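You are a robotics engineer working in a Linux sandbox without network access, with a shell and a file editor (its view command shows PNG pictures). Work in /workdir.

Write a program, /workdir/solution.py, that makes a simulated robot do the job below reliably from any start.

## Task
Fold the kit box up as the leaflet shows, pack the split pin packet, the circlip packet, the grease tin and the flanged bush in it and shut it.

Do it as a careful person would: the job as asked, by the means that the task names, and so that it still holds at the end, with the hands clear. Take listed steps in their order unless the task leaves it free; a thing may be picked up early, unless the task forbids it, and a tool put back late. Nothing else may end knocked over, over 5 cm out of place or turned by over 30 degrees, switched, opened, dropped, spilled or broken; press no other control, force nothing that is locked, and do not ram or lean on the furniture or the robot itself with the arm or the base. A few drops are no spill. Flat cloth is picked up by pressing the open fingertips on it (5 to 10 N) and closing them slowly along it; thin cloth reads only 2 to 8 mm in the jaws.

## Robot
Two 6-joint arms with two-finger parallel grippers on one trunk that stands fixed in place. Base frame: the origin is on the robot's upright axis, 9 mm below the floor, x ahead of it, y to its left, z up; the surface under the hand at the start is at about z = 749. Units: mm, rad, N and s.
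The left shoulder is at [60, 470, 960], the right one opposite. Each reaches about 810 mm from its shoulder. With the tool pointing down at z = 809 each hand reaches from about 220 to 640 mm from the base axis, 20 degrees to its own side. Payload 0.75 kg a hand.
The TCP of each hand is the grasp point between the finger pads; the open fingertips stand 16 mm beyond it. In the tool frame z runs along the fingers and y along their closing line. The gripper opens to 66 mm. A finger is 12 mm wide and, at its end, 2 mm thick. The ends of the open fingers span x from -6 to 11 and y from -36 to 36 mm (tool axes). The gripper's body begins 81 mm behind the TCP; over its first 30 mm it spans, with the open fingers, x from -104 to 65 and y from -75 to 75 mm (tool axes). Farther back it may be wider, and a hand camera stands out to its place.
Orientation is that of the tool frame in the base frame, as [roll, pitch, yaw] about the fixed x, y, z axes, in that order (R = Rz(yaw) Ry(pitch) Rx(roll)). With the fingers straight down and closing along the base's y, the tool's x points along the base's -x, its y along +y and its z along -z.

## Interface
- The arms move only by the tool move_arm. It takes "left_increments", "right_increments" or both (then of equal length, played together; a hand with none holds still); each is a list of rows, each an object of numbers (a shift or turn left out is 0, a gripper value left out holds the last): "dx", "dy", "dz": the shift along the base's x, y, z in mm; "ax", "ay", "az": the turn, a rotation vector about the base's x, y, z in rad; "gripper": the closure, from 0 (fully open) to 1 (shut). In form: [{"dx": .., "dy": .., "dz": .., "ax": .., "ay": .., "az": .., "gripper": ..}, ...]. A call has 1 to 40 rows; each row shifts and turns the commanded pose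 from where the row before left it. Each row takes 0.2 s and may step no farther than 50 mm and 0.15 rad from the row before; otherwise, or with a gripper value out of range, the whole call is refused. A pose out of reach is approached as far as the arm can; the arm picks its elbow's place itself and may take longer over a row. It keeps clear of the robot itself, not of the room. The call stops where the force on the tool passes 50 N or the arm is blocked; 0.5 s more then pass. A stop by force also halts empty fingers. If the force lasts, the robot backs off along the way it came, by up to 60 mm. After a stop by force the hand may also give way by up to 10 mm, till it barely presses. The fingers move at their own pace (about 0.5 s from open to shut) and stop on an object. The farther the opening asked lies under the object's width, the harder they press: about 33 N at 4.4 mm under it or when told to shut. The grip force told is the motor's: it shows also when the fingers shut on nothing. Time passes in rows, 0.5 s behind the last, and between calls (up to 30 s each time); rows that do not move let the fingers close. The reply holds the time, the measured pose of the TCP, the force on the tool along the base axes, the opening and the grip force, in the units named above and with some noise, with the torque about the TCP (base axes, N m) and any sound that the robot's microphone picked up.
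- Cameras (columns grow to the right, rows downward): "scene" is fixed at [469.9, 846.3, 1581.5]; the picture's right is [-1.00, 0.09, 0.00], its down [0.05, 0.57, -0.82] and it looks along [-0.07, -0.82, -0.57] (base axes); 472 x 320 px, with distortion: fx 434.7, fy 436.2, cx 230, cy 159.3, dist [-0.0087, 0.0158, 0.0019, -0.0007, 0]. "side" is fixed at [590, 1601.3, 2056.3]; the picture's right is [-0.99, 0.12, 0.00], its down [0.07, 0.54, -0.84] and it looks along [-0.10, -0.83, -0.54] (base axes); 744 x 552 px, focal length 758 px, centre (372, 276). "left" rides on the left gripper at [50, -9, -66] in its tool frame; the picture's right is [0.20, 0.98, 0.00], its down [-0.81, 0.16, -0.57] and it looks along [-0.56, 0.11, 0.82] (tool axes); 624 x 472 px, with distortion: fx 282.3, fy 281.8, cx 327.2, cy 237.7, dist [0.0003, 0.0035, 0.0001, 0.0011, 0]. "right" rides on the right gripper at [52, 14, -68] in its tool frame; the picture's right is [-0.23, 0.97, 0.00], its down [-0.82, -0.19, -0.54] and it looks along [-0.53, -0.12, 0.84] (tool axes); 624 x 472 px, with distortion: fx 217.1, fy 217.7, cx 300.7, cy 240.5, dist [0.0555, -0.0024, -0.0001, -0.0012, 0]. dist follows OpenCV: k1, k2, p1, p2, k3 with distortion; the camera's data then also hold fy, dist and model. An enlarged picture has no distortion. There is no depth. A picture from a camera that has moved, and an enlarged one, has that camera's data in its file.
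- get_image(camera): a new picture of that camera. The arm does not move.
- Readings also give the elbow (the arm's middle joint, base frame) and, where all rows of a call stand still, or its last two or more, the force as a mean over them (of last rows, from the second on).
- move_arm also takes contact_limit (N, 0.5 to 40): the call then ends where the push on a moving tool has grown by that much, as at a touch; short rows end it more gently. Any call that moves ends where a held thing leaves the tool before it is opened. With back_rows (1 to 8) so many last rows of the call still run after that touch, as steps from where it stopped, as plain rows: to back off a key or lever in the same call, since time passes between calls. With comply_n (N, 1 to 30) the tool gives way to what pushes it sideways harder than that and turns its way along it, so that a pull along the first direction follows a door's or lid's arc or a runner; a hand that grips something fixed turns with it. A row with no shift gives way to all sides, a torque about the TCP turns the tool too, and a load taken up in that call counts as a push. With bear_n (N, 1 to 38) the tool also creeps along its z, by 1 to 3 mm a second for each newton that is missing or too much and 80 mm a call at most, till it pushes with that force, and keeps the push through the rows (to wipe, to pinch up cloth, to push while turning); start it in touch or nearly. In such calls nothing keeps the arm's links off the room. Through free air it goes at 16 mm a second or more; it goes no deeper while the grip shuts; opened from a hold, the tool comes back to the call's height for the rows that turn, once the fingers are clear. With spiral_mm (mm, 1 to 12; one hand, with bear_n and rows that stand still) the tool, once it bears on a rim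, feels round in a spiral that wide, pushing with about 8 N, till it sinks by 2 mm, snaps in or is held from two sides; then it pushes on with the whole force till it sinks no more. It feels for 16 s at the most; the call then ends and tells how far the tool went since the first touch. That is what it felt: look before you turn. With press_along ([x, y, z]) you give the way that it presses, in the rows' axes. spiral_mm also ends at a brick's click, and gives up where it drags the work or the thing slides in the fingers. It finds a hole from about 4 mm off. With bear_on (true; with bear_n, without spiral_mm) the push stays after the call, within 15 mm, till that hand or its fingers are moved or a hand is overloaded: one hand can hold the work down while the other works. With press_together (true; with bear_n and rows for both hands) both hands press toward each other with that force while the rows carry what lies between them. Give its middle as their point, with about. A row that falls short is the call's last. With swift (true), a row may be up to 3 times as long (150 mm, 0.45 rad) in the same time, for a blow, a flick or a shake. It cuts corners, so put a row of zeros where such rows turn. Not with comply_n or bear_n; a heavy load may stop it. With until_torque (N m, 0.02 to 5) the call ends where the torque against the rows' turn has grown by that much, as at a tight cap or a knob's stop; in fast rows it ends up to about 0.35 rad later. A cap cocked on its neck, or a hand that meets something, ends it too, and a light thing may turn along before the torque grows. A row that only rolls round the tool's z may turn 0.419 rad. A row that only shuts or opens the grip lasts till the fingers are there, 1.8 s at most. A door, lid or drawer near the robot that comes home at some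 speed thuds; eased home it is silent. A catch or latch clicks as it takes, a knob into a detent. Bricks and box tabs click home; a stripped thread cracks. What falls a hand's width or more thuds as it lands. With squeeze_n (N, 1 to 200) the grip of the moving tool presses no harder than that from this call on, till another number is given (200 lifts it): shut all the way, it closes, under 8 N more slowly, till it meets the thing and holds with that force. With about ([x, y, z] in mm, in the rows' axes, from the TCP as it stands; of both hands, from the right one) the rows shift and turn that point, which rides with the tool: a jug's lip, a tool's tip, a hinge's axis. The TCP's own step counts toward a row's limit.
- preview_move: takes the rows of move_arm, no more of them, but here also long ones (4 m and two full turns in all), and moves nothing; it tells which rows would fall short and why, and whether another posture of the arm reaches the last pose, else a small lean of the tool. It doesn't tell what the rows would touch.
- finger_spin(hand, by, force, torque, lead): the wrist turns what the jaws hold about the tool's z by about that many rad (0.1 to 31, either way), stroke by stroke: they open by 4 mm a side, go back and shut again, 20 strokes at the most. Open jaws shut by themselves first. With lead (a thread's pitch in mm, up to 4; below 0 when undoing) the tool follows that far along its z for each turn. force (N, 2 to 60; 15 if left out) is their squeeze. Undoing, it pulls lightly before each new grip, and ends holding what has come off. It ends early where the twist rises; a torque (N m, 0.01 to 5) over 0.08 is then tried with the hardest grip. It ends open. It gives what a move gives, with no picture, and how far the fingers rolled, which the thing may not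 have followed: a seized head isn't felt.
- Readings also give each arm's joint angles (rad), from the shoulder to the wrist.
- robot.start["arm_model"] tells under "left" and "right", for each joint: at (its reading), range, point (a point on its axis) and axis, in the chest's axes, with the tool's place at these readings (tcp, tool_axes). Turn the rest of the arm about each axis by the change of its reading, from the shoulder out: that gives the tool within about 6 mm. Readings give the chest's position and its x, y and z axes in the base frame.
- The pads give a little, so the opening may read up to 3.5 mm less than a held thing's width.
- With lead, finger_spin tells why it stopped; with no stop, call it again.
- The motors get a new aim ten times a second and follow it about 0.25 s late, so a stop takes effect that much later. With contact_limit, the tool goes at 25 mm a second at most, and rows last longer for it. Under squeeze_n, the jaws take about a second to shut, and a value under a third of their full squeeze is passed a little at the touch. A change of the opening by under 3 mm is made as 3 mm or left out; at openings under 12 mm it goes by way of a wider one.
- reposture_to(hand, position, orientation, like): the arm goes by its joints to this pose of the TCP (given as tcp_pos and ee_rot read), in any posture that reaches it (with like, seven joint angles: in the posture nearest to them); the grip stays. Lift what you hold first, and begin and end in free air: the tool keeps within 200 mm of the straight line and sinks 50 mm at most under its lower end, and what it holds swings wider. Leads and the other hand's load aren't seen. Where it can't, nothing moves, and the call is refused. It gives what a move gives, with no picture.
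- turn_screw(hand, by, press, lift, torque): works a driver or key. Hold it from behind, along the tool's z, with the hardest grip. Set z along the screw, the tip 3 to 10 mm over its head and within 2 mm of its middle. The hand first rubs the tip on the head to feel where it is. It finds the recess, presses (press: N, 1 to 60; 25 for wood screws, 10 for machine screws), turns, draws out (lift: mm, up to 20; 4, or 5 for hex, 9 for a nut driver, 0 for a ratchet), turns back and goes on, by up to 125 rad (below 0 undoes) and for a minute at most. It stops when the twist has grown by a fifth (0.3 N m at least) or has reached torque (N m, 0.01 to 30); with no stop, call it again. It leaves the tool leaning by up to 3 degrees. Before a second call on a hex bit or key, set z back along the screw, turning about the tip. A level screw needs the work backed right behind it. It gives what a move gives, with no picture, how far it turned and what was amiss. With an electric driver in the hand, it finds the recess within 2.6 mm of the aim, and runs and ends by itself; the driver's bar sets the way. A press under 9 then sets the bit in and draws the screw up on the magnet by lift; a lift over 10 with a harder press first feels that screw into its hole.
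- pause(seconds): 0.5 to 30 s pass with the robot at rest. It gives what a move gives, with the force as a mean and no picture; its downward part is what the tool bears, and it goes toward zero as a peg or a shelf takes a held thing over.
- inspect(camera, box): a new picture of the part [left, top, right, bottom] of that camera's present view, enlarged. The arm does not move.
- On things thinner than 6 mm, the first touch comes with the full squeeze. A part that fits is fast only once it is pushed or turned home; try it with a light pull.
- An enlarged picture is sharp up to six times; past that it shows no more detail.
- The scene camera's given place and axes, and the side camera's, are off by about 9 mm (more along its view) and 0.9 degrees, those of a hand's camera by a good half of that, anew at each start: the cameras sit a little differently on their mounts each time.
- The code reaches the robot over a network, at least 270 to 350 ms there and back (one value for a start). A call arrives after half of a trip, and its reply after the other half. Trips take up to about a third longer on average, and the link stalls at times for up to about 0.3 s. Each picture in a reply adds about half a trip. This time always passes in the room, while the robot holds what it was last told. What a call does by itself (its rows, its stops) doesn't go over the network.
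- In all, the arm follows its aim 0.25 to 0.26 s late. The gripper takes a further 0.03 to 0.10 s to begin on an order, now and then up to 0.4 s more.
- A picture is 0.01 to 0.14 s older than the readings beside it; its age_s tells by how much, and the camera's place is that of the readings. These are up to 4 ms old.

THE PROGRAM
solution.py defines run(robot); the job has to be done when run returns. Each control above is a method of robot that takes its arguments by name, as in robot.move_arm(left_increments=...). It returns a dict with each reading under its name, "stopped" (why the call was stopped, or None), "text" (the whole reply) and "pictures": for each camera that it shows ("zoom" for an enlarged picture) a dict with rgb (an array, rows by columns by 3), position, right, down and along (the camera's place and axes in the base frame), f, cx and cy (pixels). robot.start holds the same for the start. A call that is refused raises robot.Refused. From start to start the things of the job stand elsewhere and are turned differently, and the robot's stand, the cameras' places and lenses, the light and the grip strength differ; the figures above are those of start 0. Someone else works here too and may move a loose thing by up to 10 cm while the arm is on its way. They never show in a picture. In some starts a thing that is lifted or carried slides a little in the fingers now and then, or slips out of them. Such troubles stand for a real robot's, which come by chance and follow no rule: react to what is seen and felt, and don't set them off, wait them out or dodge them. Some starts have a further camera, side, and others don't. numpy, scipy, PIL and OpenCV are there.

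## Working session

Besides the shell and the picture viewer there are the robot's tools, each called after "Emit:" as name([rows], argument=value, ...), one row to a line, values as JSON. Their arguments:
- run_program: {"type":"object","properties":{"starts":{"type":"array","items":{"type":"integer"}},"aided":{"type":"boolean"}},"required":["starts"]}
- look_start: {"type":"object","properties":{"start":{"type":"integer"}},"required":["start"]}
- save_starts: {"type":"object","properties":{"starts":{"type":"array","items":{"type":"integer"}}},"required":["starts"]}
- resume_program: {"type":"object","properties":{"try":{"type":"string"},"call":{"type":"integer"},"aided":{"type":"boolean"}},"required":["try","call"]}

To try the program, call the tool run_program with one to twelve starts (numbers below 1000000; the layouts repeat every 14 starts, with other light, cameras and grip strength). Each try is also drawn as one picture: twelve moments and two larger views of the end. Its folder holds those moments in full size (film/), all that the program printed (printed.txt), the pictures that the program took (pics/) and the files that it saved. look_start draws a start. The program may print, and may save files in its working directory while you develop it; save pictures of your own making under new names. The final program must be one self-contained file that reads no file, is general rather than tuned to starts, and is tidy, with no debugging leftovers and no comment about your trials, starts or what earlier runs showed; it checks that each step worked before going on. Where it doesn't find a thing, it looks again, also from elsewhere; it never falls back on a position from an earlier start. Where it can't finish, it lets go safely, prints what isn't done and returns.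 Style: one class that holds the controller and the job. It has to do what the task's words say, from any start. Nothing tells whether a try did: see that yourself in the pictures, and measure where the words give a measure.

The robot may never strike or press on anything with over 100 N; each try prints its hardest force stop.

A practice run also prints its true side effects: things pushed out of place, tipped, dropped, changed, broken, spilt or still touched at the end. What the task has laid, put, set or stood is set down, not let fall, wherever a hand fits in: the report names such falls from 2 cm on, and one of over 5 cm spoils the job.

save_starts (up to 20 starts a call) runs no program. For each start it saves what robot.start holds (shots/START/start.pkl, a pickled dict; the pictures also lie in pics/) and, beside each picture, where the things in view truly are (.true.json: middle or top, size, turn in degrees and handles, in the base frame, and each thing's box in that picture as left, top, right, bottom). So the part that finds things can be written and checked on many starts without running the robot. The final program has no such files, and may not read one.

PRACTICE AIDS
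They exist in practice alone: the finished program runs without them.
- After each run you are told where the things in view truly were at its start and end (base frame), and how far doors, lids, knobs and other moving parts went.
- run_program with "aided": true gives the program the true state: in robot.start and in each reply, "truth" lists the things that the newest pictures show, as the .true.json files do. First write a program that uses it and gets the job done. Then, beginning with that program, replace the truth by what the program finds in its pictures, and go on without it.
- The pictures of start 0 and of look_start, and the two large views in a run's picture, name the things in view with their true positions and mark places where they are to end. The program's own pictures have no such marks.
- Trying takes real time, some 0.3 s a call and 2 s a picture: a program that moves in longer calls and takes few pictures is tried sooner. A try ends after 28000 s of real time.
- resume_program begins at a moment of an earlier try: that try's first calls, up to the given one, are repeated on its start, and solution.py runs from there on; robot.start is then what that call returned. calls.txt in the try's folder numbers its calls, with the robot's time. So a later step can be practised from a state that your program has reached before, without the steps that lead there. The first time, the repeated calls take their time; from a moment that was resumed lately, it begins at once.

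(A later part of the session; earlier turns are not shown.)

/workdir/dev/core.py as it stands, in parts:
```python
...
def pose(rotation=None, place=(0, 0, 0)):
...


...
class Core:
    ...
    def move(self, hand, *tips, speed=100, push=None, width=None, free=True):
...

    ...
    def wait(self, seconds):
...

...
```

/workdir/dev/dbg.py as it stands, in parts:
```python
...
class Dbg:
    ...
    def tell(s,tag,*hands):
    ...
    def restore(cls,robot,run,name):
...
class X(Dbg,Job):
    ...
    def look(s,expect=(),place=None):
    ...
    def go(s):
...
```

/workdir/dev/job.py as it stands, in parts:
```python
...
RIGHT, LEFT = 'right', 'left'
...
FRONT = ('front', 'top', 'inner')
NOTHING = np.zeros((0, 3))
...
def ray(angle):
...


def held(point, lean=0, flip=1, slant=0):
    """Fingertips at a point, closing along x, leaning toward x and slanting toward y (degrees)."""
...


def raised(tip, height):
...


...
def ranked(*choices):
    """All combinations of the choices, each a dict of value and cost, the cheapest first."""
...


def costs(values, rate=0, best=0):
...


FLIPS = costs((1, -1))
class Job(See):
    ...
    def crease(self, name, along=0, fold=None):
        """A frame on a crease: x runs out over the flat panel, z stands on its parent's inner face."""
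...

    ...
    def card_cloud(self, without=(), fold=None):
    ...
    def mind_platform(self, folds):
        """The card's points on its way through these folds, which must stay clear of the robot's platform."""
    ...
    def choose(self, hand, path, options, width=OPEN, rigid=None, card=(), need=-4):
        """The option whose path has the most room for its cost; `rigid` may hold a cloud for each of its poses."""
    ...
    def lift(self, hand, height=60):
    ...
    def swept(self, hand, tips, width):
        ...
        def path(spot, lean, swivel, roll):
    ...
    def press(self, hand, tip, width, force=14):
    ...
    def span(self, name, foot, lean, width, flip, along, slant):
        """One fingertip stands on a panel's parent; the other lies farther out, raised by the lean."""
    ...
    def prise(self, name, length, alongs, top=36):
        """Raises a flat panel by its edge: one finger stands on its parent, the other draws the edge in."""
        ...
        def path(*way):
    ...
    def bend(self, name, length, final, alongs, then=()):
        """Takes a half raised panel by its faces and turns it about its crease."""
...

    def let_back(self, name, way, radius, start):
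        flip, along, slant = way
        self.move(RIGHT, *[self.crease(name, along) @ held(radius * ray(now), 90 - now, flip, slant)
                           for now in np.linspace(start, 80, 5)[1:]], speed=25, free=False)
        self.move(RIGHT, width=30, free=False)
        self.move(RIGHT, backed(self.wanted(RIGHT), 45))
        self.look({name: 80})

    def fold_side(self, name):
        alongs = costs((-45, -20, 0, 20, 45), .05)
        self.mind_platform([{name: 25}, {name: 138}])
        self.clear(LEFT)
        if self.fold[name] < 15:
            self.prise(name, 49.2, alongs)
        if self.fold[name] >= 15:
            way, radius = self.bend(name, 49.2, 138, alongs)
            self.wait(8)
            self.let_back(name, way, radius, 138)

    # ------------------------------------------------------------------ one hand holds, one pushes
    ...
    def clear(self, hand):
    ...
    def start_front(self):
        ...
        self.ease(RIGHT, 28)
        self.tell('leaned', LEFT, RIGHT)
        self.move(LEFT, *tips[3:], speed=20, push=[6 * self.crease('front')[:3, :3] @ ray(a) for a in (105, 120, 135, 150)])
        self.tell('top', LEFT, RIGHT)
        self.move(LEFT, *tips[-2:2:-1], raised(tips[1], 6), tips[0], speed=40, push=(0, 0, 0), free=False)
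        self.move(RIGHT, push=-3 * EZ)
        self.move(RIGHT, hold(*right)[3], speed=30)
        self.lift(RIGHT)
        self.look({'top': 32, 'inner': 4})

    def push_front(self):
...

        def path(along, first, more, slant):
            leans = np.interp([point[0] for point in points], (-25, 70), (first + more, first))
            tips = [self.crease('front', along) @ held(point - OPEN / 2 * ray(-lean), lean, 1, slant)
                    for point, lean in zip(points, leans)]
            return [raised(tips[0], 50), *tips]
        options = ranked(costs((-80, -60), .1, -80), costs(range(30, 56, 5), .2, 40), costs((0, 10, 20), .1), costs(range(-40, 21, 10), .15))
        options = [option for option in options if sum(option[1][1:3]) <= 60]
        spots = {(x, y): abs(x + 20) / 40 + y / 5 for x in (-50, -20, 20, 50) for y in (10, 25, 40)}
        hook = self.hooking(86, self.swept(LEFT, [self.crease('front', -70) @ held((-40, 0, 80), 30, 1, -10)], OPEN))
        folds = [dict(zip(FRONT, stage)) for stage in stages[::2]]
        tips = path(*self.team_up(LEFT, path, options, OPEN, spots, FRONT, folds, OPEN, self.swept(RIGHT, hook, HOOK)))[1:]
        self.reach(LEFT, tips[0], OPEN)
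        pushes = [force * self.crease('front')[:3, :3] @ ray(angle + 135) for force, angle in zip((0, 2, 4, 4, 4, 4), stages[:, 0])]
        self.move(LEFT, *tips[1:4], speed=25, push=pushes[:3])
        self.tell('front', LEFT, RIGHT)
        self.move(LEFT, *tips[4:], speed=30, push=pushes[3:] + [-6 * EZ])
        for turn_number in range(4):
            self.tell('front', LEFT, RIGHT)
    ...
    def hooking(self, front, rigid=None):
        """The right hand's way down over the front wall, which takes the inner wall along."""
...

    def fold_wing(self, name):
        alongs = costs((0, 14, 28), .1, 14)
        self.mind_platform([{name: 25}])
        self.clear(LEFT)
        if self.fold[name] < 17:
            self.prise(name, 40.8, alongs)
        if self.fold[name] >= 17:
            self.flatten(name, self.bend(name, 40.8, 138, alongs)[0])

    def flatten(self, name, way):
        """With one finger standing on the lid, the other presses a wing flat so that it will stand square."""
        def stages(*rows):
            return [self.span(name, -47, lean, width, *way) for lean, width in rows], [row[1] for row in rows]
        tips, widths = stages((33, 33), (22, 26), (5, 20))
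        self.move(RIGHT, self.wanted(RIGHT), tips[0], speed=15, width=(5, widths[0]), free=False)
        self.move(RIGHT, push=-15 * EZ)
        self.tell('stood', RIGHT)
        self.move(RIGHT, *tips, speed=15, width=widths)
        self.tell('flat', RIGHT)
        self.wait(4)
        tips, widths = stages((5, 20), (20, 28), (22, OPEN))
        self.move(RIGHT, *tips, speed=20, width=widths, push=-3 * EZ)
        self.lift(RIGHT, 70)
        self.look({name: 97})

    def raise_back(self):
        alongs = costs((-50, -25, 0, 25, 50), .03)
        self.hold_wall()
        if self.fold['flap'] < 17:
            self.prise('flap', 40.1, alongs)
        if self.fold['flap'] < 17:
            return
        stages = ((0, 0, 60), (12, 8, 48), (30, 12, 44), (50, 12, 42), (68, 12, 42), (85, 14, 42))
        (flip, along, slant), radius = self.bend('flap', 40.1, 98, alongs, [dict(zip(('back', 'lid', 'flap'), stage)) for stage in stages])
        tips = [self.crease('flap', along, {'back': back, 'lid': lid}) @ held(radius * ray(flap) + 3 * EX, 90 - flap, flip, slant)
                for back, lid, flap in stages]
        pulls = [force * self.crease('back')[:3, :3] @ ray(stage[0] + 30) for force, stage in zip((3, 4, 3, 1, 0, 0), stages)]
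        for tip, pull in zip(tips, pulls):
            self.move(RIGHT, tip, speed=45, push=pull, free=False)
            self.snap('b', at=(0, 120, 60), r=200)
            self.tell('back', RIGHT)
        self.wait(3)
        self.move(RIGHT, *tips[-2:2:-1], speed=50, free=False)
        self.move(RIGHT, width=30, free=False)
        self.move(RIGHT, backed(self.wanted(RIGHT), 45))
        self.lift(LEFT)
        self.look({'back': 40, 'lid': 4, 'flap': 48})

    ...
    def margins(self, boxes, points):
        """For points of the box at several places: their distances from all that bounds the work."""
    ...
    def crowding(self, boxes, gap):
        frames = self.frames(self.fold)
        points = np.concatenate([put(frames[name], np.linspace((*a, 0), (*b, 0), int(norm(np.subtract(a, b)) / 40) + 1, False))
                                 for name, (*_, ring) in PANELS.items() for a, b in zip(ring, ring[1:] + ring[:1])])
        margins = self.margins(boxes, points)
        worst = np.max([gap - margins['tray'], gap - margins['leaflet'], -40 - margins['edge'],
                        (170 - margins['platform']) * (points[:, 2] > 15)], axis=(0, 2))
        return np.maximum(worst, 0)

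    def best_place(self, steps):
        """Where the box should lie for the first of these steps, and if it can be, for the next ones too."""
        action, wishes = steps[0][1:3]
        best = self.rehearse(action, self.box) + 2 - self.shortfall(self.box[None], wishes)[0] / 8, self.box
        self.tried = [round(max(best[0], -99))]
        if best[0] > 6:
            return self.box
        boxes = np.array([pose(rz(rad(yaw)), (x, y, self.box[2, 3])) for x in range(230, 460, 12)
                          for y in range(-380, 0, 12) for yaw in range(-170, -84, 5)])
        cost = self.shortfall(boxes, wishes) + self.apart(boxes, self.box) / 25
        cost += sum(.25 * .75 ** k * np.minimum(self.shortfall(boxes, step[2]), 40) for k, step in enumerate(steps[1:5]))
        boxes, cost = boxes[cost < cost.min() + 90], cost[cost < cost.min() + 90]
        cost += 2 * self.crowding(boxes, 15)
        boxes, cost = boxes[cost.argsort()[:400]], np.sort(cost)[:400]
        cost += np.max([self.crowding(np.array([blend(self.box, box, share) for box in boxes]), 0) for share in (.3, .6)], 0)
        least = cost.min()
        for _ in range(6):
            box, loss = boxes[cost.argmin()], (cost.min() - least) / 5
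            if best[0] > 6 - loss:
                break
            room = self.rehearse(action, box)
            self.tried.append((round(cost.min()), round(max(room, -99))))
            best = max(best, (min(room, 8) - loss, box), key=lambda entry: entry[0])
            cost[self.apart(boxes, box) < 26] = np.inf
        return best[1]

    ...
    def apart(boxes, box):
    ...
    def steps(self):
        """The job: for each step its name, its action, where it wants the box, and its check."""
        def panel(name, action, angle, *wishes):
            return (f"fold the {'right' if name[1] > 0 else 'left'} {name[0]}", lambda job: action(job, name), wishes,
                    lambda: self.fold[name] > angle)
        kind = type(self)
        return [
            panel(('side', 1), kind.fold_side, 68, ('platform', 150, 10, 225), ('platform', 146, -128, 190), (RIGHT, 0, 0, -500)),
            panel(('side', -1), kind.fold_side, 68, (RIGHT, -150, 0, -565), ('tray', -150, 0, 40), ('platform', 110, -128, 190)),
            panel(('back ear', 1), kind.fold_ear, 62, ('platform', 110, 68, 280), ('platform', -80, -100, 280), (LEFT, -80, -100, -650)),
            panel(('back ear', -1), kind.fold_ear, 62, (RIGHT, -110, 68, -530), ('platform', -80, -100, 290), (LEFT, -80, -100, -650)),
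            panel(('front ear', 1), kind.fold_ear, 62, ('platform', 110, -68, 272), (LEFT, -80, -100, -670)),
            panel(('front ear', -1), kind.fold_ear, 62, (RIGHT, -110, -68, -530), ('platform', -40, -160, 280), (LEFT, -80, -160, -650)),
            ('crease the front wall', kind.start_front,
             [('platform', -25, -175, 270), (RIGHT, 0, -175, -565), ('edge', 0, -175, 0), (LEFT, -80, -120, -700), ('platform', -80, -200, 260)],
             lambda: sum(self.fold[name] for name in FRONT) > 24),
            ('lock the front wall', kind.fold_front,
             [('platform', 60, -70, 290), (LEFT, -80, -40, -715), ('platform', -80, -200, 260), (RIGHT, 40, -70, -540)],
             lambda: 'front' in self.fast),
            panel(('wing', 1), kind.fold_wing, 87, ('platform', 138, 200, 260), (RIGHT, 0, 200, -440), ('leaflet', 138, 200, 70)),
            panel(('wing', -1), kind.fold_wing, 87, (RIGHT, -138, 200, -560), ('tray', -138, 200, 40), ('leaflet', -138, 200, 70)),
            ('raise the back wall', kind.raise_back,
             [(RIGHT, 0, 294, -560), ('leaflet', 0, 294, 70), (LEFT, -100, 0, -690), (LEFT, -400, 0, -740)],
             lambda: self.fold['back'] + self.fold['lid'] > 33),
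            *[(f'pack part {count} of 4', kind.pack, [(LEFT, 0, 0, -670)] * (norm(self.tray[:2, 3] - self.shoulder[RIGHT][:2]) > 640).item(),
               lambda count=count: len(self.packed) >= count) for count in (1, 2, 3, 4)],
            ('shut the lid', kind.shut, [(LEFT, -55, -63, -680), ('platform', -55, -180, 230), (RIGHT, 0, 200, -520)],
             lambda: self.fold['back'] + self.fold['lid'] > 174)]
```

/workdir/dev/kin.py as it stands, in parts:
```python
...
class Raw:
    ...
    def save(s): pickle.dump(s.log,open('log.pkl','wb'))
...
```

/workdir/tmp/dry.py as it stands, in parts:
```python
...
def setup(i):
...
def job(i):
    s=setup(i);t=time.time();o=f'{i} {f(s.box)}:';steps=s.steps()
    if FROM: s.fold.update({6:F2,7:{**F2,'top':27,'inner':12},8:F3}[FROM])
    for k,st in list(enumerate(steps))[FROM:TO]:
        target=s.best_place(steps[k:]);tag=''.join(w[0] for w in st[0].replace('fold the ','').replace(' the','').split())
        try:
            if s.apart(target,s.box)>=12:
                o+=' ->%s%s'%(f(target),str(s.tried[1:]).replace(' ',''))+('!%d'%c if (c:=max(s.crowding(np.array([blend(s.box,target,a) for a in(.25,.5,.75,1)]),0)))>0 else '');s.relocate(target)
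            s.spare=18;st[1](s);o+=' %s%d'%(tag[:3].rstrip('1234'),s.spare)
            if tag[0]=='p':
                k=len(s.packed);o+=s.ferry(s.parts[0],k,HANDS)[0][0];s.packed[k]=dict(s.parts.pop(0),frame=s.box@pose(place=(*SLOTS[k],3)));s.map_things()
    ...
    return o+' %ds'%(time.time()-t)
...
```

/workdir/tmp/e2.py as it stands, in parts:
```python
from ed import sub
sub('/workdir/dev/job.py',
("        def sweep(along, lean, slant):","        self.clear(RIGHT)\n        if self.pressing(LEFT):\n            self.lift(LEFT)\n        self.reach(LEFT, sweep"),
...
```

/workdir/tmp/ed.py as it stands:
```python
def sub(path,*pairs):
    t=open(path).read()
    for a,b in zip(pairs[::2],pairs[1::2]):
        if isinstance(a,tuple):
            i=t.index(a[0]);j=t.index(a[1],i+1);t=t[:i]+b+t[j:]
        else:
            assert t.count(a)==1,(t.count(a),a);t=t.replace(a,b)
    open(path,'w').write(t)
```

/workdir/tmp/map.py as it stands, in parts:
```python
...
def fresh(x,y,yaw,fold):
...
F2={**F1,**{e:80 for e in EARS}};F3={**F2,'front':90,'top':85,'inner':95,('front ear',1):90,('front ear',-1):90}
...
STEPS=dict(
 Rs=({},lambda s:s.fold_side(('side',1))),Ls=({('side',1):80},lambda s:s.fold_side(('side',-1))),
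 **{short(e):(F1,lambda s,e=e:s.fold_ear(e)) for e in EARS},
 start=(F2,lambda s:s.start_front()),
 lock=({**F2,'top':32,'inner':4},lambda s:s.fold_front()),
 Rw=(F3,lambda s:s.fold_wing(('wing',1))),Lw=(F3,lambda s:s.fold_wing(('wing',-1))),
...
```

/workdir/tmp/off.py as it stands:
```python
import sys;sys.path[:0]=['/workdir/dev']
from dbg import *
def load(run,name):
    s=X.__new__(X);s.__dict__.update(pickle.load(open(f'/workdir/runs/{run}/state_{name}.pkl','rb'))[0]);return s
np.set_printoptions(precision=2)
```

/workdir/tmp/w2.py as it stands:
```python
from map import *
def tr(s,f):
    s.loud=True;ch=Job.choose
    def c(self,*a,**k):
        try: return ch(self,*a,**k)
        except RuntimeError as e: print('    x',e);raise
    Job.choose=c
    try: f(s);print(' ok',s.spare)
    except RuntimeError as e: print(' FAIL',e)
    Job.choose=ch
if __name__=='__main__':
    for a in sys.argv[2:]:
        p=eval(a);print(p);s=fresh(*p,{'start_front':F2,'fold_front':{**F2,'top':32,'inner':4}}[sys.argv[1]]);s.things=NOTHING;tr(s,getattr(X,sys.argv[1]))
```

```bash
cd /workdir; python3 - <<'EOF'
import json,glob
f=sorted(glob.glob('shots/11/pics/*scene*.true.json'))[0]
d=json.load(open(f))
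L=d if isinstance(d,list) else d.get('things',d)
for t in L:
    if 'kit box:' not in t['name'] and not t['name'].startswith('kit box '): print(t)
EOF
ls shots/11/pics; ls runs/076_start126 | head -8; grep -il tray runs/076_start126/*.txt
```

```text
{'name': 'kit box', 'centre': [343.0, -208.0, 732.0], 'size': [203.0, 143.0, 3.0], 'yaw': -101.0, 'tilt': 0, 'foot_top_z': [730.0, 733.0], 'box': [208, 149, 250, 189]}
{'name': 'split pin packet', 'centre': [404.0, 72.0, 742.0], 'size': [71.0, 43.0, 17.0], 'yaw': 59.0, 'tilt': 0, 'foot_top_z': [734.0, 751.0], 'box': [200, 210, 221, 232]}
{'name': 'circlip packet', 'centre': [377.0, -19.0, 744.0], 'size': [54.0, 45.0, 19.0], 'yaw': -24.0, 'tilt': 0, 'foot_top_z': [734.0, 753.0], 'box': [211, 193, 229, 209]}
{'name': 'grease tin', 'centre': [310.0, 97.0, 743.0], 'size': [45.0, 45.0, 19.0], 'yaw': 131.0, 'tilt': 0, 'foot_top_z': [734.0, 753.0], 'box': [229, 222, 242, 235]}
{'name': 'flanged bush', 'centre': [276.0, 2.0, 743.0], 'size': [40.0, 40.0, 19.0], 'yaw': 149.0, 'tilt': 0, 'foot_top_z': [734.0, 753.0], 'box': [241, 203, 252, 214]}
{'name': 'service kit tray', 'centre': [333.0, 55.0, 737.0], 'size': [196.0, 224.0, 13.0], 'yaw': -103.0, 'tilt': 0, 'foot_top_z': [730.0, 743.0], 'box': [192, 191, 265, 249]}
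000_left.json
000_left.png
000_left.true.json
000_right.json
000_right.png
000_right.true.json
000_scene.json
000_scene.png
000_scene.true.json
000_side.json
000_side.png
000_side.true.json
calls.txt
film
film.png
full.txt
lag.pkl
log_0075_look.pkl
log_0086_look.pkl
log_0102_look.pkl
```

View /workdir/shots/11/pics/000_scene.png

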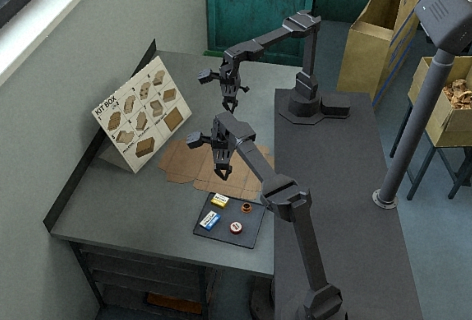

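```bash
cd /workdir/tmp; python3 w2.py fold_front 350,-220,-135 350,-220,-150 350,-260,-160 380,-220,-105 410,-220,-105 380,-300,-135 380,-180,-135 2>&1 | cut -c1-150
```

```text
(350, -220, -135)
    x the right hand has no room {'thing': 37, 'limits': 12, 'platform': 16, 'wrist': 1}
 FAIL the right hand has no room {'thing': 37, 'limits': 12, 'platform': 16, 'wrist': 1}
(350, -220, -150)
    x the right hand has no room {'thing': 34, 'limits': 22, 'wrist': 4, 'platform': 6}
 FAIL the right hand has no room {'thing': 34, 'limits': 22, 'wrist': 4, 'platform': 6}
(350, -260, -160)
   choose r (1, 55, 10, 0) thing 4
   choose l (-80, 50, 10, -10) thing -4
   choose r ((20, 10), 25, 60, 180)  18
    x the left hand has no room {'thing': 67, 'limits': 118, 'wrist': 10}
   choose r (1, 70, 0, -8) platform 7
   choose l ((-70, -63.5, 54), 55, -10, 90) thing 3
 ok -3.780649453544683
(380, -220, -105)
   choose r (-1, 70, 0, 0) thing 18
    x the left hand has no room {'limits': 66, 'platform': 118, 'wrist': 12}
 FAIL the hands have no room
(410, -220, -105)
   choose r (-1, 70, 0, 0) thing 18
    x the left hand has no room {'limits': 74, 'platform': 110, 'wrist': 12}
 FAIL the hands have no room
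(380, -300, -135)
   choose r (1, 70, 0, -8)  18
   choose l (-80, 40, 20, -10) limits 1
   choose r ((20, 25), 0, -60, 0) card 17
   choose l (-80, 40, 20, -20) limits 1
   choose r ((20, 25), 0, -60, 0) card 17
    x the left hand has no room {'limits': 149, 'platform': 34, 'thing': 2, 'wrist': 9}
   choose r (1, 70, 0, -8) thing 17
    x the left hand has no room {'limits': 188, 'wrist': 2}
 FAIL the left hand has no room {'limits': 188, 'wrist': 2}
(380, -180, -135)
   choose r (1, 55, 20, 0) thing -2
   choose l (-80, 40, 0, -30) card 12
   choose r ((20, 10), 15, 90, 180)  18
   choose r (1, 55, 10, 0) wrist 17
   choose l ((-70, -63.5, 54), 50, -30, 90) limits 17
 ok -2.0821367416073855
```

```bash
cd /workdir/tmp; python3 - <<'EOF'
from ed import sub
sub('/workdir/dev/job.py',
("        def path(along, first, more, slant):","        folds = [dict(zip(FRONT, stage)) for stage in stages[::2]]"),
'''        def path(along, first, more, slant, twist):
            leans = np.interp([point[0] for point in points], (-25, 70), (first + more, first))
            tips = [self.crease('front', along) @ pose(rz(rad(twist)), point) @ held(-OPEN / 2 * ray(-lean), lean, 1, slant)
                    for point, lean in zip(points, leans)]
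            return [raised(tips[0], 50), *tips]
        options = ranked(costs((-85, -60), .1, -85), costs(range(30, 56, 5), .2, 40), costs((0, 10, 20), .1),
                         costs(range(-30, 21, 10), .1), costs((0, -15, -30), .1))
        options = [option for option in options if sum(option[1][1:3]) <= 60]
        spots = {(x, y): abs(x + 20) / 40 + y / 5 for x in (-50, -20, 20, 50) for y in (10, 25, 40)}
        hook = self.hooking(86, self.swept(LEFT, path(-85, 45, 10, -10, -30)[-1:], OPEN))
''')
EOF
cat > map2.py <<'EOF'
from map import *
XS=range(434,325,-12);YS=range(-116,-321,-24);YAWS=range(-105,-176,-10)
def one(a):
    name,x,y,yaw=a;s=fresh(x,y,yaw,STEPS[name][0]);s.things=NOTHING
    try: STEPS[name][1](s);return s.spare
    except RuntimeError as e: return -99
if __name__=='__main__':
    with Pool(2) as p:
        for name in sys.argv[1:]:
            t=time.time();r=np.array(p.map(one,[(name,x,y,w) for x in XS for w in YAWS for y in YS],4)).reshape(len(XS),len(YAWS),-1);np.save(f'map_{name}.npy',r)
            print(name,list(YAWS),YS,round(time.time()-t),'s')
            for x,row in zip(XS,r): print(' ',x,' '.join(''.join('.' if v<-9 else '-' if v<0 else str(min(9,int(v/2))) for v in c) for c in row),flush=True)
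EOF
timeout 570 python3 map2.py start
```

```text
start [-105, -115, -125, -135, -145, -155, -165, -175] range(-116, -321, -24) 534 s
  434 66666651. 222456532 235222233 554444353 555544431 255555320 2254321.. 12212....
  422 ..2...22. 222246632 252222223 544443342 555544442 355555421 23553211. 122211...
  410 ......... 111111332 522222222 444443522 555544442 455555531 24554321. 123220...
  398 ......... ......--- 222222121 444443422 555544443 555555542 255553210 2332211..
  386 ......... ......... 222222000 444443222 555544444 555555553 355554320 2443221..
  374 ......... ......... ......... 333333222 555544444 555555553 455555321 2553221..
  362 ......... ......... ......... ......... 333333333 555555554 555555421 35553211.
  350 ......... ......... ......... ......... ......... 555555555 555555532 45554221.
  338 ......... ......... ......... ......... ......... --------- 555555532 455553211
  326 ......... ......... ......... ......... ......... ......... 444444443 555553221
```

```bash
cd /workdir/tmp; python3 map2.py lock
```

```text
Still running in the background as job /tmp/bash_jobs.1000/4797576824cb (pid 8315).
```

```bash
cd /workdir; cat > solution.py <<'EOF'
import sys;sys.path[:0]=['/workdir/dev']
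from dbg import *
@guarded
def run(robot):
    s=X.restore(robot,'076_start128','293'); s.last=11; s.go()
EOF
```

```text
(no output)
```

Emit:
resume_program(try="076_start128", call=293, aided=true)

```text
start 128: the program ran to its end; ended at 1136 s after 256 calls; force stops 0; side effects: none; picture: runs/077_start128/film.png
truly, at the start (base frame, mm): kit box middle [290.0, -85.0, 749.0], turned -145.0 degrees; split pin packet middle [536.0, 150.0, 761.0], turned 52.0 degrees; kit box inside top [291.0, -86.0, 751.0], turned -145.0 degrees; circlip packet middle [494.0, 91.0, 761.0], turned -48.0 degrees; grease tin middle [477.0, 223.0, 760.0], turned 92.0 degrees; flanged bush middle [405.0, 114.0, 760.0], turned 146.0 degrees; service kit tray middle [470.0, 144.0, 754.0], turned -133.0 degrees; kit box left front ear middle [337.0, 67.0, 749.0], turned to -0.0 degrees (shut 90.0, open 0.0); kit box front wall middle [234.0, -6.0, 749.0], turned to -0.0 degrees (shut 90.0, open 0.0); kit box wall top middle [218.0, 17.0, 749.0], turned to -0.0 degrees (shut 90.0, open 0.0); kit box back wall middle [345.0, -164.0, 749.0], turned to -0.0 degrees (shut 90.0, open 0.0); kit box right side middle [186.0, -157.0, 749.0], turned to 0.0 degrees (shut 90.0, open 0.0); kit box inner wall middle [202.0, 39.0, 749.0], turned to -0.0 degrees (shut 90.0, open 0.0); kit box left side middle [393.0, -12.0, 749.0], turned to 0.0 degrees (shut 90.0, open 0.0); kit box right back ear middle [242.0, -236.0, 749.0], turned to 0.0 degrees (shut 90.0, open 0.0); kit box left back ear middle [448.0, -91.0, 749.0], turned to 0.0 degrees (shut 90.0, open 0.0)
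truly, at the end (base frame, mm): kit box middle [354.0, -126.0, 749.0], turned -147.0 degrees; split pin packet middle [536.0, 150.0, 761.0], turned 52.0 degrees; kit box inside top [354.0, -128.0, 751.0], turned -147.0 degrees; circlip packet middle [494.0, 91.0, 761.0], turned -48.0 degrees; grease tin middle [477.0, 223.0, 760.0], turned 92.0 degrees; flanged bush middle [405.0, 114.0, 760.0], turned 146.0 degrees; kit box left side middle [439.0, -70.0, 774.0], turned to 89.1 degrees (shut 90.0, open 0.0); kit box lid flap middle [465.0, -295.0, 896.0], turned to 41.8 degrees (shut 90.0, open 0.0); kit box left front ear middle [376.0, -29.0, 774.0], turned to 89.6 degrees (shut 90.0, open 0.0); kit box left back ear middle [455.0, -144.0, 774.0], turned to 84.4 degrees (shut 90.0, open 0.0); kit box wall top middle [316.0, -69.0, 798.0], turned to 88.9 degrees (shut 90.0, open 0.0); kit box inner wall middle [318.0, -72.0, 774.0], turned to 90.3 degrees (shut 90.0, open 0.0); kit box front wall middle [314.0, -66.0, 774.0], turned to 89.4 degrees (shut 90.0, open 0.0); kit box left lid wing middle [515.0, -193.0, 842.0], turned to 87.4 degrees (shut 90.0, open 0.0); kit box lid middle [440.0, -257.0, 827.0], turned to 11.1 degrees (shut 90.0, open 0.0); kit box right lid wing middle [356.0, -299.0, 841.0], turned to 101.3 degrees (shut 90.0, open 0.0)
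truly, parts that move: kit box left front ear turns from 90 (shut) to 0 (open) degrees: -0 at the start, -4.1 to 134.1 on the way, 89.6 at the end; kit box front wall turns from 90 (shut) to 0 (open) degrees: -0 at the start, -3.6 to 90.5 on the way, 89.4 at the end; kit box wall top turns from 90 (shut) to 0 (open) degrees: -0 at the start, -0.1 to 96.7 on the way, 88.9 at the end; kit box back wall turns from 90 (shut) to 0 (open) degrees: -0 at the start, -0.7 to 36 on the way, 36 at the end; kit box right side turns from 90 (shut) to 0 (open) degrees: 0 at the start, -0.1 to 137 on the way, 89.4 at the end; kit box inner wall turns from 90 (shut) to 0 (open) degrees: -0 at the start, -0 to 110.5 on the way, 90.3 at the end; kit box left side turns from 90 (shut) to 0 (open) degrees: 0 at the start, 0 to 137.4 on the way, 89.1 at the end; kit box right back ear turns from 90 (shut) to 0 (open) degrees: 0 at the start, -3.7 to 137.8 on the way, 79.4 at the end
ERROR SystemError('enough') [('run', 5), ('go', 120), ('work', 938), ('begin', 118)]
```

```bash
cd /workdir; cat /tmp/bash_jobs.1000/4797576824cb/stdout; cut -c1-190 runs/077_start128/full.txt
```

```text
lock [-105, -115, -125, -135, -145, -155, -165, -175] range(-116, -321, -24) 908 s
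  434 5555432-. 5456542.. 544443... 5544420.. 444431-.. 45432-... 44220.... 4-0......
  422 55555420. 55355420. 444453.-. 5444431.. 544532-.. 455420... 43221.... 5-1......
  410 44444531. 55455431. 44444420. 5444441-. 5544421.. 444331... 54322.... 5430.....
  398 22222221. 55454431. 44444531. 44444410. 5444521.. 4453310.. 65432-... 3212.....
  386 ......... 55555442. 44444431. 44444421. 4444532-. 4444311.. 65321-... 5320-....
  374 ......... 111111110 11111111- 33333331. 44445320. 4445320.. 54422-... 42210....
  362 ......... ......... ......... ......... 3333.--1. 4444431-. 455220... 53331....
  350 ......... ......... ......... ......... ......... 55.-..0.. 655520-.. 44321....
  338 ......... ......... ......... ......... ......... -------.. 665433... 44320....
  326 ......... ......... ......... ......... ......... ......... 4444411.. 4443.....
STEP 6 crease the front wall t=586 call 293
   choose r (1, 25, -10) card 15
   choose l (-60, 50, -10, 0) thing 0
   choose r (1, 0, -10) card 12
   choose r (1, 0, 0) card 10
   choose l (-85, 40, -20, 0) thing 0
   choose r (1, 25, 0) card 6
   choose l (-85, 40, -10, 0) thing 5
   choose r (1, 0, 10) card 2
   choose l (-85, 40, -10, 0) thing 6
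[310] down: box[ 0 -1 0] y0 t0 | r [ 24.1 -145.2 3.3] e[-0.9 -0.4 1.6] F[ 3 3 17] w66 g0
[312] caught: box[-1 -2 0] y0 t0 | r [ 23.8 -144.6 3.5] e[-1.2 0.1 1.7] F[ 3 3 26] w62 g12
[313] prised: box[-1 -2 0] y0 t0 inner=13 top=13 | r [ 23.6 -141.9 14.7] e[-1.4 0.6 1.5] F[ -5 -10 26] w60 g10
[314] under: box[-1 -2 0] y0 t0 | l [ -86.1 -146.8 18.1] e[-1.1 0.4 1. ] F[ 1 -2 2] w30 g0 | r [ 23.6 -142.5 14.7] e[-1.4 0.6 1.5] F[-5 -9 25] w60 g10
[318] leaned: box[-1 -1 0] y0 t0 inner=11 | l [ -86.1 -147.6 15.9] e[-1.1 -0.4 -1.2] F[ 1 -2 -2] w30 g1 | r [ 24.9 -137.6 24.2] e[-0.1 3.8 0.6] F[-3 -1 22] w64 g0
[319] top: box[-1 -1 0] y0 t0 top=84 | l [ -86.1 -108.9 58.3] e[-1.1 3.3 4.2] F[ 1 -7 -1] w31 g2 | r [ 25. -137.5 24.1] e[-0. 3.9 0.5] F[-3 -1 23] w64 g0
[328] look 0.62: box[0 0 0] y-0 t0 inner=1 top=40
STEP 7 lock the front wall t=660 call 328
   move to [ 374. -176.] -155 [5, (10, 4), (11, 5), (11, 10)]
   choose r (('side', -1), 0, 1, -15) limits 17
[338] carried: box[-23 6 0] y1 t0 Ls=82 | r [-128.8 3.8 29.3] e[ 1.5 -2.5 0.1] F[5 0 2] w2 g18
[343] look 0.51: box[1 0 0] y0 t0
   choose r (1, 55, 10, 0) wrist 17
   choose l (-85, 35, 20, -20, 0) thing 10
   choose r ((20, 10), 25, 60, 180)  18
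[356] front: box[0 0 0] y0 t0 front=28 inner=4 top=66 | l [-85.4 -89.9 72.4] e[-0.4 4.4 5.6] F[-2 0 -4] w66 g0 | r [22. 10.1 7. ] e[2. 0.1 1.9] F[ 5 1 35] w66 g0
[357] front: box[0 0 0] y0 t0 Lfe=105 Rfe=106 Rs=81 front=87 top=72 | l [-84.7 -33.4 87. ] e[0.3 1.2 3.5] F[ 1 -3 9] w65 g0 | r [21.9 10.2 6.9] e[1.9 0.2 1.8] F[ 4 0 34] w66 g0
[361] look 0.64 BAD Lfe 80/105 BAD Rfe 81/106: box[0 0 0] y0 t0
[367] look 0.65 BAD Lfe 80/106 BAD Rfe 80/107: box[0 0 0] y0 t0 top=74
   choose r (-1, 40, 0, -8) limits 14
[373] hook: box[-3 -1 0] y0 t0 Lfe=90 Ls=90 Rfe=90 Rs=90 front=90 inner=54 top=96 | r [ 39.4 -59.1 17.5] e[-2.7 -2.4 3. ] F[-1 -3 8] w36 g1
[375] hook: box[-3 3 0] y0 t0 inner=110 top=70 | r [ 36.6 -66.8 17.5] e[-4.1 -0.3 5. ] F[ 5 3 15] w13 g28
[381] look 0.69 BAD top 65/73: box[1 1 0] y-0 t0 inner=107 top=73
   choose l ((-55, -63.5, 54), 60, -30, 90) limits 14
[387] ridge: box[1 1 0] y-0 t0 inner=102 top=79 | l [-49.6 -50.8 51.9] e[-0.5 -1.2 -2.1] F[ 1 -1 13] w0 g0 | r [ 40.6 -68.2 15.7] e[-6.1 -2.6 3.2] F[-1 0 6] w10 g8
  SOUND 388 heard: click, click
[389] ridge: box[1 1 0] y-0 t0 inner=91 top=88 | l [-49.4 -50.9 51.2] e[-0.2 -1.2 -2.9] F[ 0 5 20] w0 g0 | r [ 41.5 -67.6 13.4] e[-5.3 -2. 0.9] F[ 0 -1 1] w14 g0
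[397] look 0.62 BAD top 100/91: box[1 0 0] y-0 t0 inner=88 top=91
STEP 8 fold the right wing t=803 call 397
   choose r (1, 14, 0)  18
[403] down: box[1 0 0] y-0 t0 | r [110.5 201.1 3.3] e[1.8 0.1 1.5] F[ 6 -1 21] w65 g0
[405] caught: box[1 0 0] y-0 t0 | r [109.3 201.2 3.4] e[0.5 0.2 1.5] F[ 2 -1 28] w60 g9
[406] prised: box[-3 0 0] y-0 t0 Rw=24 | r [104.1 201.6 11.4] e[-2.5 0.6 1.1] F[13 0 31] w58 g9
[407] prised: box[-4 1 0] y-0 t0 Rw=53 | r [ 96.3 201.7 19.7] e[-4.2 0.7 0.5] F[16 -1 35] w53 g7
[415] look 0.57: box[1 0 0] y-1 t0 Rw=26
   choose r (1, 14, 0, 0)  18
[423] pinched: box[ 0 -2 1] y0 t0 Rw=88 | r [ 96.3 201.7 28.8] e[-0.2 0.7 1.1] F[2 0 1] w2 g29
[424] bent: box[-2 -1 0] y0 t0 Rw=137 | r [ 75.3 201.6 19.6] e[-2.3 0.6 0.6] F[3 0 4] w2 g29
[426] stood: box[-4 -3 0] y1 t0 Rw=128 | r [ 61.9 201.2 13.6] e[-2. 0.2 0.5] F[ 2 2 19] w32 g0
[427] flat: box[-4 -3 0] y1 t0 Rw=172 | r [ 58.9 201. 6.2] e[-1. 0. 2.2] F[-3 0 17] w22 g7
[434] look 0.58: box[0 0 0] y0 t0 Rw=101
STEP 9 fold the left wing t=880 call 434
   choose r (1, 14, -10) wrist 13
[437] down: box[0 0 0] y0 t0 | r [-107.2 200.8 4.3] e[ 1.6 -0.2 1.6] F[ 3 -1 19] w64 g0
[439] caught: box[0 0 0] y0 t0 | r [-107. 200.9 4.1] e[ 1.7 -0.1 1.4] F[ 2 -2 29] w62 g17
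[440] prised: box[0 0 0] y0 t0 Lw=25 | r [-104.6 200.9 12.9] e[ 1.9 -0.1 1.6] F[-11 1 26] w60 g10
[441] prised: box[0 0 0] y0 t0 Lw=58 | r [-96.4 201.3 21.6] e[4.1 0.3 1.7] F[-2 1 32] w54 g7
[449] look 0.54: box[0 0 0] y-0 t0 Lw=28
   choose r (1, 14, -10, 5) wrist 12
[456] pinched: box[0 0 0] y-0 t0 Lw=84 | r [-100.7 201.4 26.5] e[-2. 0.4 -0.2] F[-6 1 -1] w2 g29
[457] bent: box[-3 -1 0] y-0 t0 Lw=139 | r [-80.6 202.2 18.6] e[-2.4 1.2 0.3] F[-1 0 2] w2 g30
[459] stood: box[ 2 -4 0] y-3 t0 Lw=110 | r [-67.3 202.7 15.1] e[-3.5 1.7 1.3] F[ 2 1 13] w32 g0
[460] flat: box[ 3 -4 0] y-3 t0 Lw=144 | r [-62.2 202.6 9.8] e[-2.3 1.6 4.9] F[ 5 -1 20] w22 g9
[467] look 0.62: box[0 1 0] y-0 t0 Lw=83
STEP 9 fold the left wing t=967 call 467
   choose r (-1, 14, 20, 10) limits 17
[475] pinched: box[2 0 0] y-0 t0 Lw=80 | r [-99.7 201.5 25.3] e[0.9 0.5 0.2] F[5 1 2] w2 g29
[476] bent: box[5 0 0] y1 t0 Lw=137 | r [-78.1 199.4 18. ] e[ 1.3 -1.6 0.6] F[ 0 -1 6] w2 g29
[478] stood: box[10 -3 0] y-1 t0 Lw=112 | r [-63.7 199.7 15.4] e[ 0.1 -1.3 0.9] F[-3 1 15] w32 g0
[479] flat: box[10 -3 0] y-1 t0 Lw=147 | r [-61. 199.6 11.3] e[-1. -1.4 5.5] F[ 3 1 21] w22 g9
[486] look 0.55: box[ 0 -1 0] y-0 t0 Lw=87
STEP 10 raise the back wall t=1016 call 486
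   move to [ 362. -128.] -145 [-99, (3, 17)]
   choose r (('side', 1), 0, 1, 0)  18
[490] carried: box[ 3 -39 1] y16 t0 | r [100.9 -11.8 29.1] e[ 0.6 -1.1 -0.4] F[1 1 0] w2 g18
[495] look 0.59: box[1 0 0] y0 t0
   choose l ((-100, -20, 50.7), 45, -30, 90) limits 17
   choose r (-1, 0, 0)  18
[506] down: box[1 0 0] y0 t0 | r [ -1. 265.3 2.7] e[-1. -0. 0.8] F[ 5 -1 13] w66 g0
[508] caught: box[1 0 0] y0 t0 | r [ -1.5 264.1 2.6] e[-1.5 -1.2 0.8] F[ 1 0 28] w61 g14
[509] prised: box[1 0 0] y0 t0 flap=24 | r [ -1.3 263. 11.1] e[-1.3 0. 0.7] F[-2 8 24] w59 g10
[510] prised: box[1 0 0] y0 t0 flap=54 | r [ -1.1 256.7 19.8] e[-1.1 -0.2 0.6] F[-4 11 28] w54 g8
[519] look 0.56: box[0 0 0] y-0 t0 flap=26
   choose r (-1, 0, 0, 10)  18
[526] pinched: box[0 1 0] y-0 t0 flap=78 | r [ -2.6 260. 29.9] e[-2.6 1.8 2.9] F[-6 2 0] w2 g29
[527] bent: box[0 1 0] y-0 t0 flap=97 | r [ -2.1 251. 29.4] e[-2.1 0.4 2.4] F[-3 1 -1] w2 g29
[529] back: box[0 1 0] y-0 t0 flap=59 | r [ -3. 268.2 25.9] e[-3. -1.9 2.1] F[ 2 -5 2] w2 g29
[531] back: box[0 1 1] y-0 t0 flap=47 lid=8 | r [ -1.9 255.3 84. ] e[-1.9 -2.2 1.6] F[-6 -3 -3] w2 g29
[533] back: box[ 1 -1 2] y-1 t1 flap=41 lid=22 | r [ 0.4 214.1 141.2] e[ 0.4 -3.2 -1.9] F[-6 -1 -6] w2 g29
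[535] back: box[ 1 -1 2] y-1 t1 Lbe=85 flap=38 inner=90 lid=24 top=89 | r [ 0.1 158.1 182.3] e[ 0.1 -2.8 -2.4] F[-1 0 -6] w2 g29
[537] back: box[ 1 -1 1] y-1 t0 Lbe=87 lid=22 | r [ -0.2 98.3 201.3] e[-0.2 -1.6 -2.1] F[ 2 1 -4] w2 g29
[539] back: box[ 1 -1 1] y-1 t0 | r [ -0.4 37. 199.2] e[-0.4 2.6 -2.4] F[ 3 4 -3] w2 g29
[549] look 0.58: box[0 0 0] y-0 t0 Lbe=84 flap=42 lid=11
STEP 11 pack part 1 of 4 t=1134 call 549
ERROR SystemError('enough') [('run', 5), ('go', 120), ('work', 938), ('begin', 118)]
```

```bash
cd /workdir/tmp; cat > w4.py <<'EOF'
from dry import *
from map2 import XS,YS,YAWS
from scipy.interpolate import RegularGridInterpolator as G
M={n:G((XS[::-1],YAWS[::-1],YS[::-1]),np.maximum(np.load(f'map_{n}.npy'),-12)[::-1,::-1,::-1]) for n in('start','lock')}
P=np.array([(x,w,y) for x in range(326,435,6) for w in range(-175,-104,5) for y in range(-308,-115,6)])
for i in (0,1,3,4,6,7,10,11,12,13):
    o=str(i)
    for sh,gap in((0,15),(0,6),(42,12)):
        s=setup(i);s.fold.update(F2);s.tray=s.tray@pose(place=(-sh,0,0));B=np.array([pose(rz(rad(w)),(x,y,738)) for x,w,y in P]);c=s.crowding(B,gap)
        o+=' |'
        for n in M:
            v=M[n](P)-99*(c>0);k=v.argmax();o+=' %s %d %s'%(n[0],v[k],P[k][[0,2,1]])
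    print(o)
EOF
python3 w4.py
```

```text
0 | s 13 [ 434 -236 -110] l 10 [ 386 -206 -115] | s 13 [ 434 -230 -105] l 11 [ 422 -212 -115] | s 13 [ 434 -194 -105] l 12 [ 434 -188 -115]
1 | s 12 [ 422 -260 -115] l 9 [ 392 -242 -120] | s 12 [ 434 -248 -105] l 10 [ 398 -236 -120] | s 13 [ 434 -224 -105] l 11 [ 410 -212 -115]
3 | s 10 [ 410 -188 -155] l 10 [ 386 -212 -115] | s 10 [ 410 -188 -155] l 10 [ 386 -212 -115] | s 10 [ 410 -188 -155] l 12 [ 338 -134 -165]
4 | s 13 [ 434 -188 -105] l 11 [ 434 -182 -115] | s 13 [ 434 -188 -105] l 12 [ 434 -188 -115] | s 13 [ 434 -188 -105] l 13 [ 338 -116 -165]
6 | s 12 [ 422 -254 -115] l 10 [ 398 -236 -120] | s 12 [ 434 -242 -105] l 10 [ 398 -236 -125] | s 13 [ 434 -212 -105] l 11 [ 422 -212 -115]
7 | s 10 [ 350 -308 -155] l -4 [ 368 -242 -115] | s 10 [ 350 -308 -155] l 6 [ 380 -236 -115] | s 10 [ 362 -260 -155] l 10 [ 386 -212 -115]
10 | s 13 [ 434 -194 -105] l 11 [ 422 -212 -115] | s 13 [ 434 -188 -105] l 11 [ 422 -212 -115] | s 13 [ 434 -188 -105] l 12 [ 434 -188 -115]
11 | s 9 [ 350 -272 -160] l 0 [ 326 -266 -165] | s 10 [ 356 -260 -155] l 2 [ 326 -260 -165] | s 10 [ 374 -236 -160] l 7 [ 326 -218 -165]
12 | s 10 [ 410 -188 -155] l 12 [ 338 -140 -165] | s 10 [ 410 -188 -155] l 12 [ 338 -134 -165] | s 10 [ 410 -188 -155] l 13 [ 338 -116 -165]
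13 | s 7 [ 374 -308 -140] l 5 [ 380 -260 -115] | s 10 [ 350 -308 -155] l 8 [ 386 -254 -115] | s 10 [ 386 -284 -155] l 10 [ 386 -218 -115]
```

```bash
cd /workdir/tmp; python3 - <<'EOF'
from ed import sub
sub('/workdir/dev/job.py',
"[('platform', -25, -175, 270), (RIGHT, 0, -175, -565), ('edge', 0, -175, 0), (LEFT, -80, -120, -700), ('platform', -80, -200, 260)],",
"[('platform', 96, -165, 194), ('platform', -120, -200, 280), ('edge', 0, -175, 0), (RIGHT, 0, -145, -565), (LEFT, -85, -150, -675)],",
"[('platform', 60, -70, 290), (LEFT, -80, -40, -715), ('platform', -80, -200, 260), (RIGHT, 40, -70, -540)],",
"[('platform', 96, -165, 198), ('platform', -120, -200, 245), (LEFT, -80, 0, -755), (RIGHT, 40, -70, -540)],",
"worst = np.max([gap - margins['tray'], gap","worst = np.max([(gap - margins['tray']) * (points[:, 2] < 22), gap",
"int(norm(np.subtract(a, b)) / 40) + 1, False))","int(norm(np.subtract(a, b)) / 23) + 1, False))",
"        cost += 2 * self.crowding(boxes, 15)\n","        cost += self.crowding(boxes, 18) ** 2 / 8\n",
"""        for _ in range(6):
            box, loss = boxes[cost.argmin()], (cost.min() - least) / 5
            if best[0] > 6 - loss:""","""        for count in range(20):
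            box, loss = boxes[cost.argmin()], (cost.min() - least) / 8
            if best[0] > 6 - loss - count / 2 or np.isinf(loss):""",
"cost[self.apart(boxes, box) < 26] = np.inf","cost[self.apart(boxes, box) < 20] = np.inf",
"boxes, cost = boxes[cost < cost.min() + 90], cost[cost < cost.min() + 90]","boxes, cost = boxes[cost < cost.min() + 110], cost[cost < cost.min() + 110]",
("    def fold_wing(self, name):","    def raise_back"),
'''    def fold_wing(self, name):
        alongs = costs((0, 14, 28), .1, 14)
        self.mind_platform([{name: 25}])
        self.clear(LEFT)
        if self.fold[name] < 17:
            self.prise(name, 40.8, alongs)
        if 17 <= self.fold[name] < 65:
            self.let_back(name, *self.bend(name, 40.8, 138, alongs), 138, 4)
        if self.fold[name] >= 65:
            self.flatten(name, alongs)

    def flatten(self, name, alongs):
        """With one finger standing on the lid, the other presses a wing flat so that it will stand square."""
        leans, widths = (20, 29, 33, 32, 22, 5), (OPEN, 54, 41, 31, 23, 20)

        def path(*way):
            return [self.span(name, -46, lean, width, *way) for lean, width in zip(leans, widths)]
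        tips = path(*self.choose(RIGHT, path, ranked(FLIPS, alongs, costs(range(-20, 21, 10), .2)), card=self.card_cloud([name])))
        self.squeeze = 200
        self.press(RIGHT, tips[0], OPEN, 16)
        self.tell('stood', RIGHT)
        self.move(RIGHT, *tips, speed=10, width=widths)
        self.tell('flat', RIGHT)
        self.wait(5)
        self.move(RIGHT, *tips[::-1], speed=20, width=widths[::-1], push=-8 * EZ)
        self.lift(RIGHT, 70)
        self.look({name: 99})

''',
"""    def let_back(self, name, way, radius, start):
        flip, along, slant = way
""","""    def let_back(self, name, way, radius, start, seconds):
        flip, along, slant = way
        self.wait(seconds)
""",
"""            way, radius = self.bend(name, 49.2, 138, alongs)
            self.wait(8)
            self.let_back(name, way, radius, 138)
""","""            self.let_back(name, *self.bend(name, 49.2, 138, alongs), 138, 8)
""",
"self.look({'top': 32, 'inner': 4})","self.look({'top': 38, 'inner': 2})")
sub('/workdir/tmp/dry.py',"'top':27,'inner':12","'top':38,'inner':2")
EOF
time FROM=6 TO=8 python3 dry.py | cut -c1-220
```

```text
0 (269,-138,-136): ->(374,-176,-140)[(16,5),(18,9)]!2 cfw9 lfw8 11s
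1 (300,-205,-140): ->(362,-236,-150)[(16,3),(17,-2),(20,0),(21,3),(22,3)] cfw2 ->(362,-236,-145)[(19,7)] lfw6 46s
2 (290,-85,-145): ->(362,-128,-150)[(8,5),(9,-1),(9,5)] cfw4 lfw7 30s
3 (308,-150,-95): ->(350,-224,-160)[(13,-99),(13,-99),(14,-99),(14,-1),(14,-99),(14,-99),(14,1),(14,-99),(15,-2),(15,1)] cfw1 ->(362,-212,-155)[(10,-99),(10,4),(11,6)] lfw5 63s
4 (301,-158,-121): ->(362,-164,-150)[(10,5),(10,2)] cfw5 lfw5 28s
5 (402,-77,-121): ->(362,-116,-150)[(10,5),(10,5)] cfw5 lfw7 32s
6 (302,-199,-142): ->(422,-248,-115)[(25,5),(26,12)]!11 cfw11 lfw8 9s
7 (355,-266,-106): ->(362,-320,-140)[(22,-99),(23,-99),(24,-99),(28,-99),(29,-99),(34,-1),(35,-99),(35,-99),(37,-99),(37,-99),(38,-99),(38,-99),(38,-99)] cfw0 ->(374,-236,-115)[(38,-99),(42,-99),(43,-99),(44,-99),(45,-2)
8 (341,-181,-128): ->(362,-188,-150)[(8,5),(8,1)] cfw5 lfw5 28s
9 (357,-153,-129): ->(362,-164,-150)[(7,5),(7,10)] cfw10 lfw10 12s
10 (372,-288,-97): ->(374,-296,-140)[(17,-99),(18,-99),(18,-99),(19,2),(19,1),(20,4)] cfw3 ->(374,-248,-140)[(15,-99),(17,-99),(20,-99),(20,-99),(22,-99),(22,1),(23,-99),(25,-1),(27,1)] lfw1 73s
11 (343,-208,-101): ->(338,-296,-160)[(24,-99),(25,-99),(28,-99),(29,-1),(30,-99),(31,-99),(33,-99),(35,-99),(37,-99),(38,-99),(38,-1)] cfw0 ->(326,-260,-160)[(22,-99),(25,-99),(26,-99),(32,-99),(33,-99),(35,-99),(37,-99
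12 (314,-124,-106): ->(362,-188,-155)[(11,-99),(11,-99),(12,-99),(12,0),(12,0),(12,-99),(12,-99),(12,-99),(12,3)] cfw2 lfw8 26s
13 (362,-285,-101): ->(374,-320,-135)[(20,-99),(27,-99),(28,-99),(29,-1),(30,-99),(32,-99),(32,-99),(34,-1),(34,-99),(37,-99),(38,-99)] cfw0 ->(386,-260,-115)[(36,0),(38,5)] lfw4 43s
real	4m31.924s
user	8m32.582s
sys	0m3.815s
```

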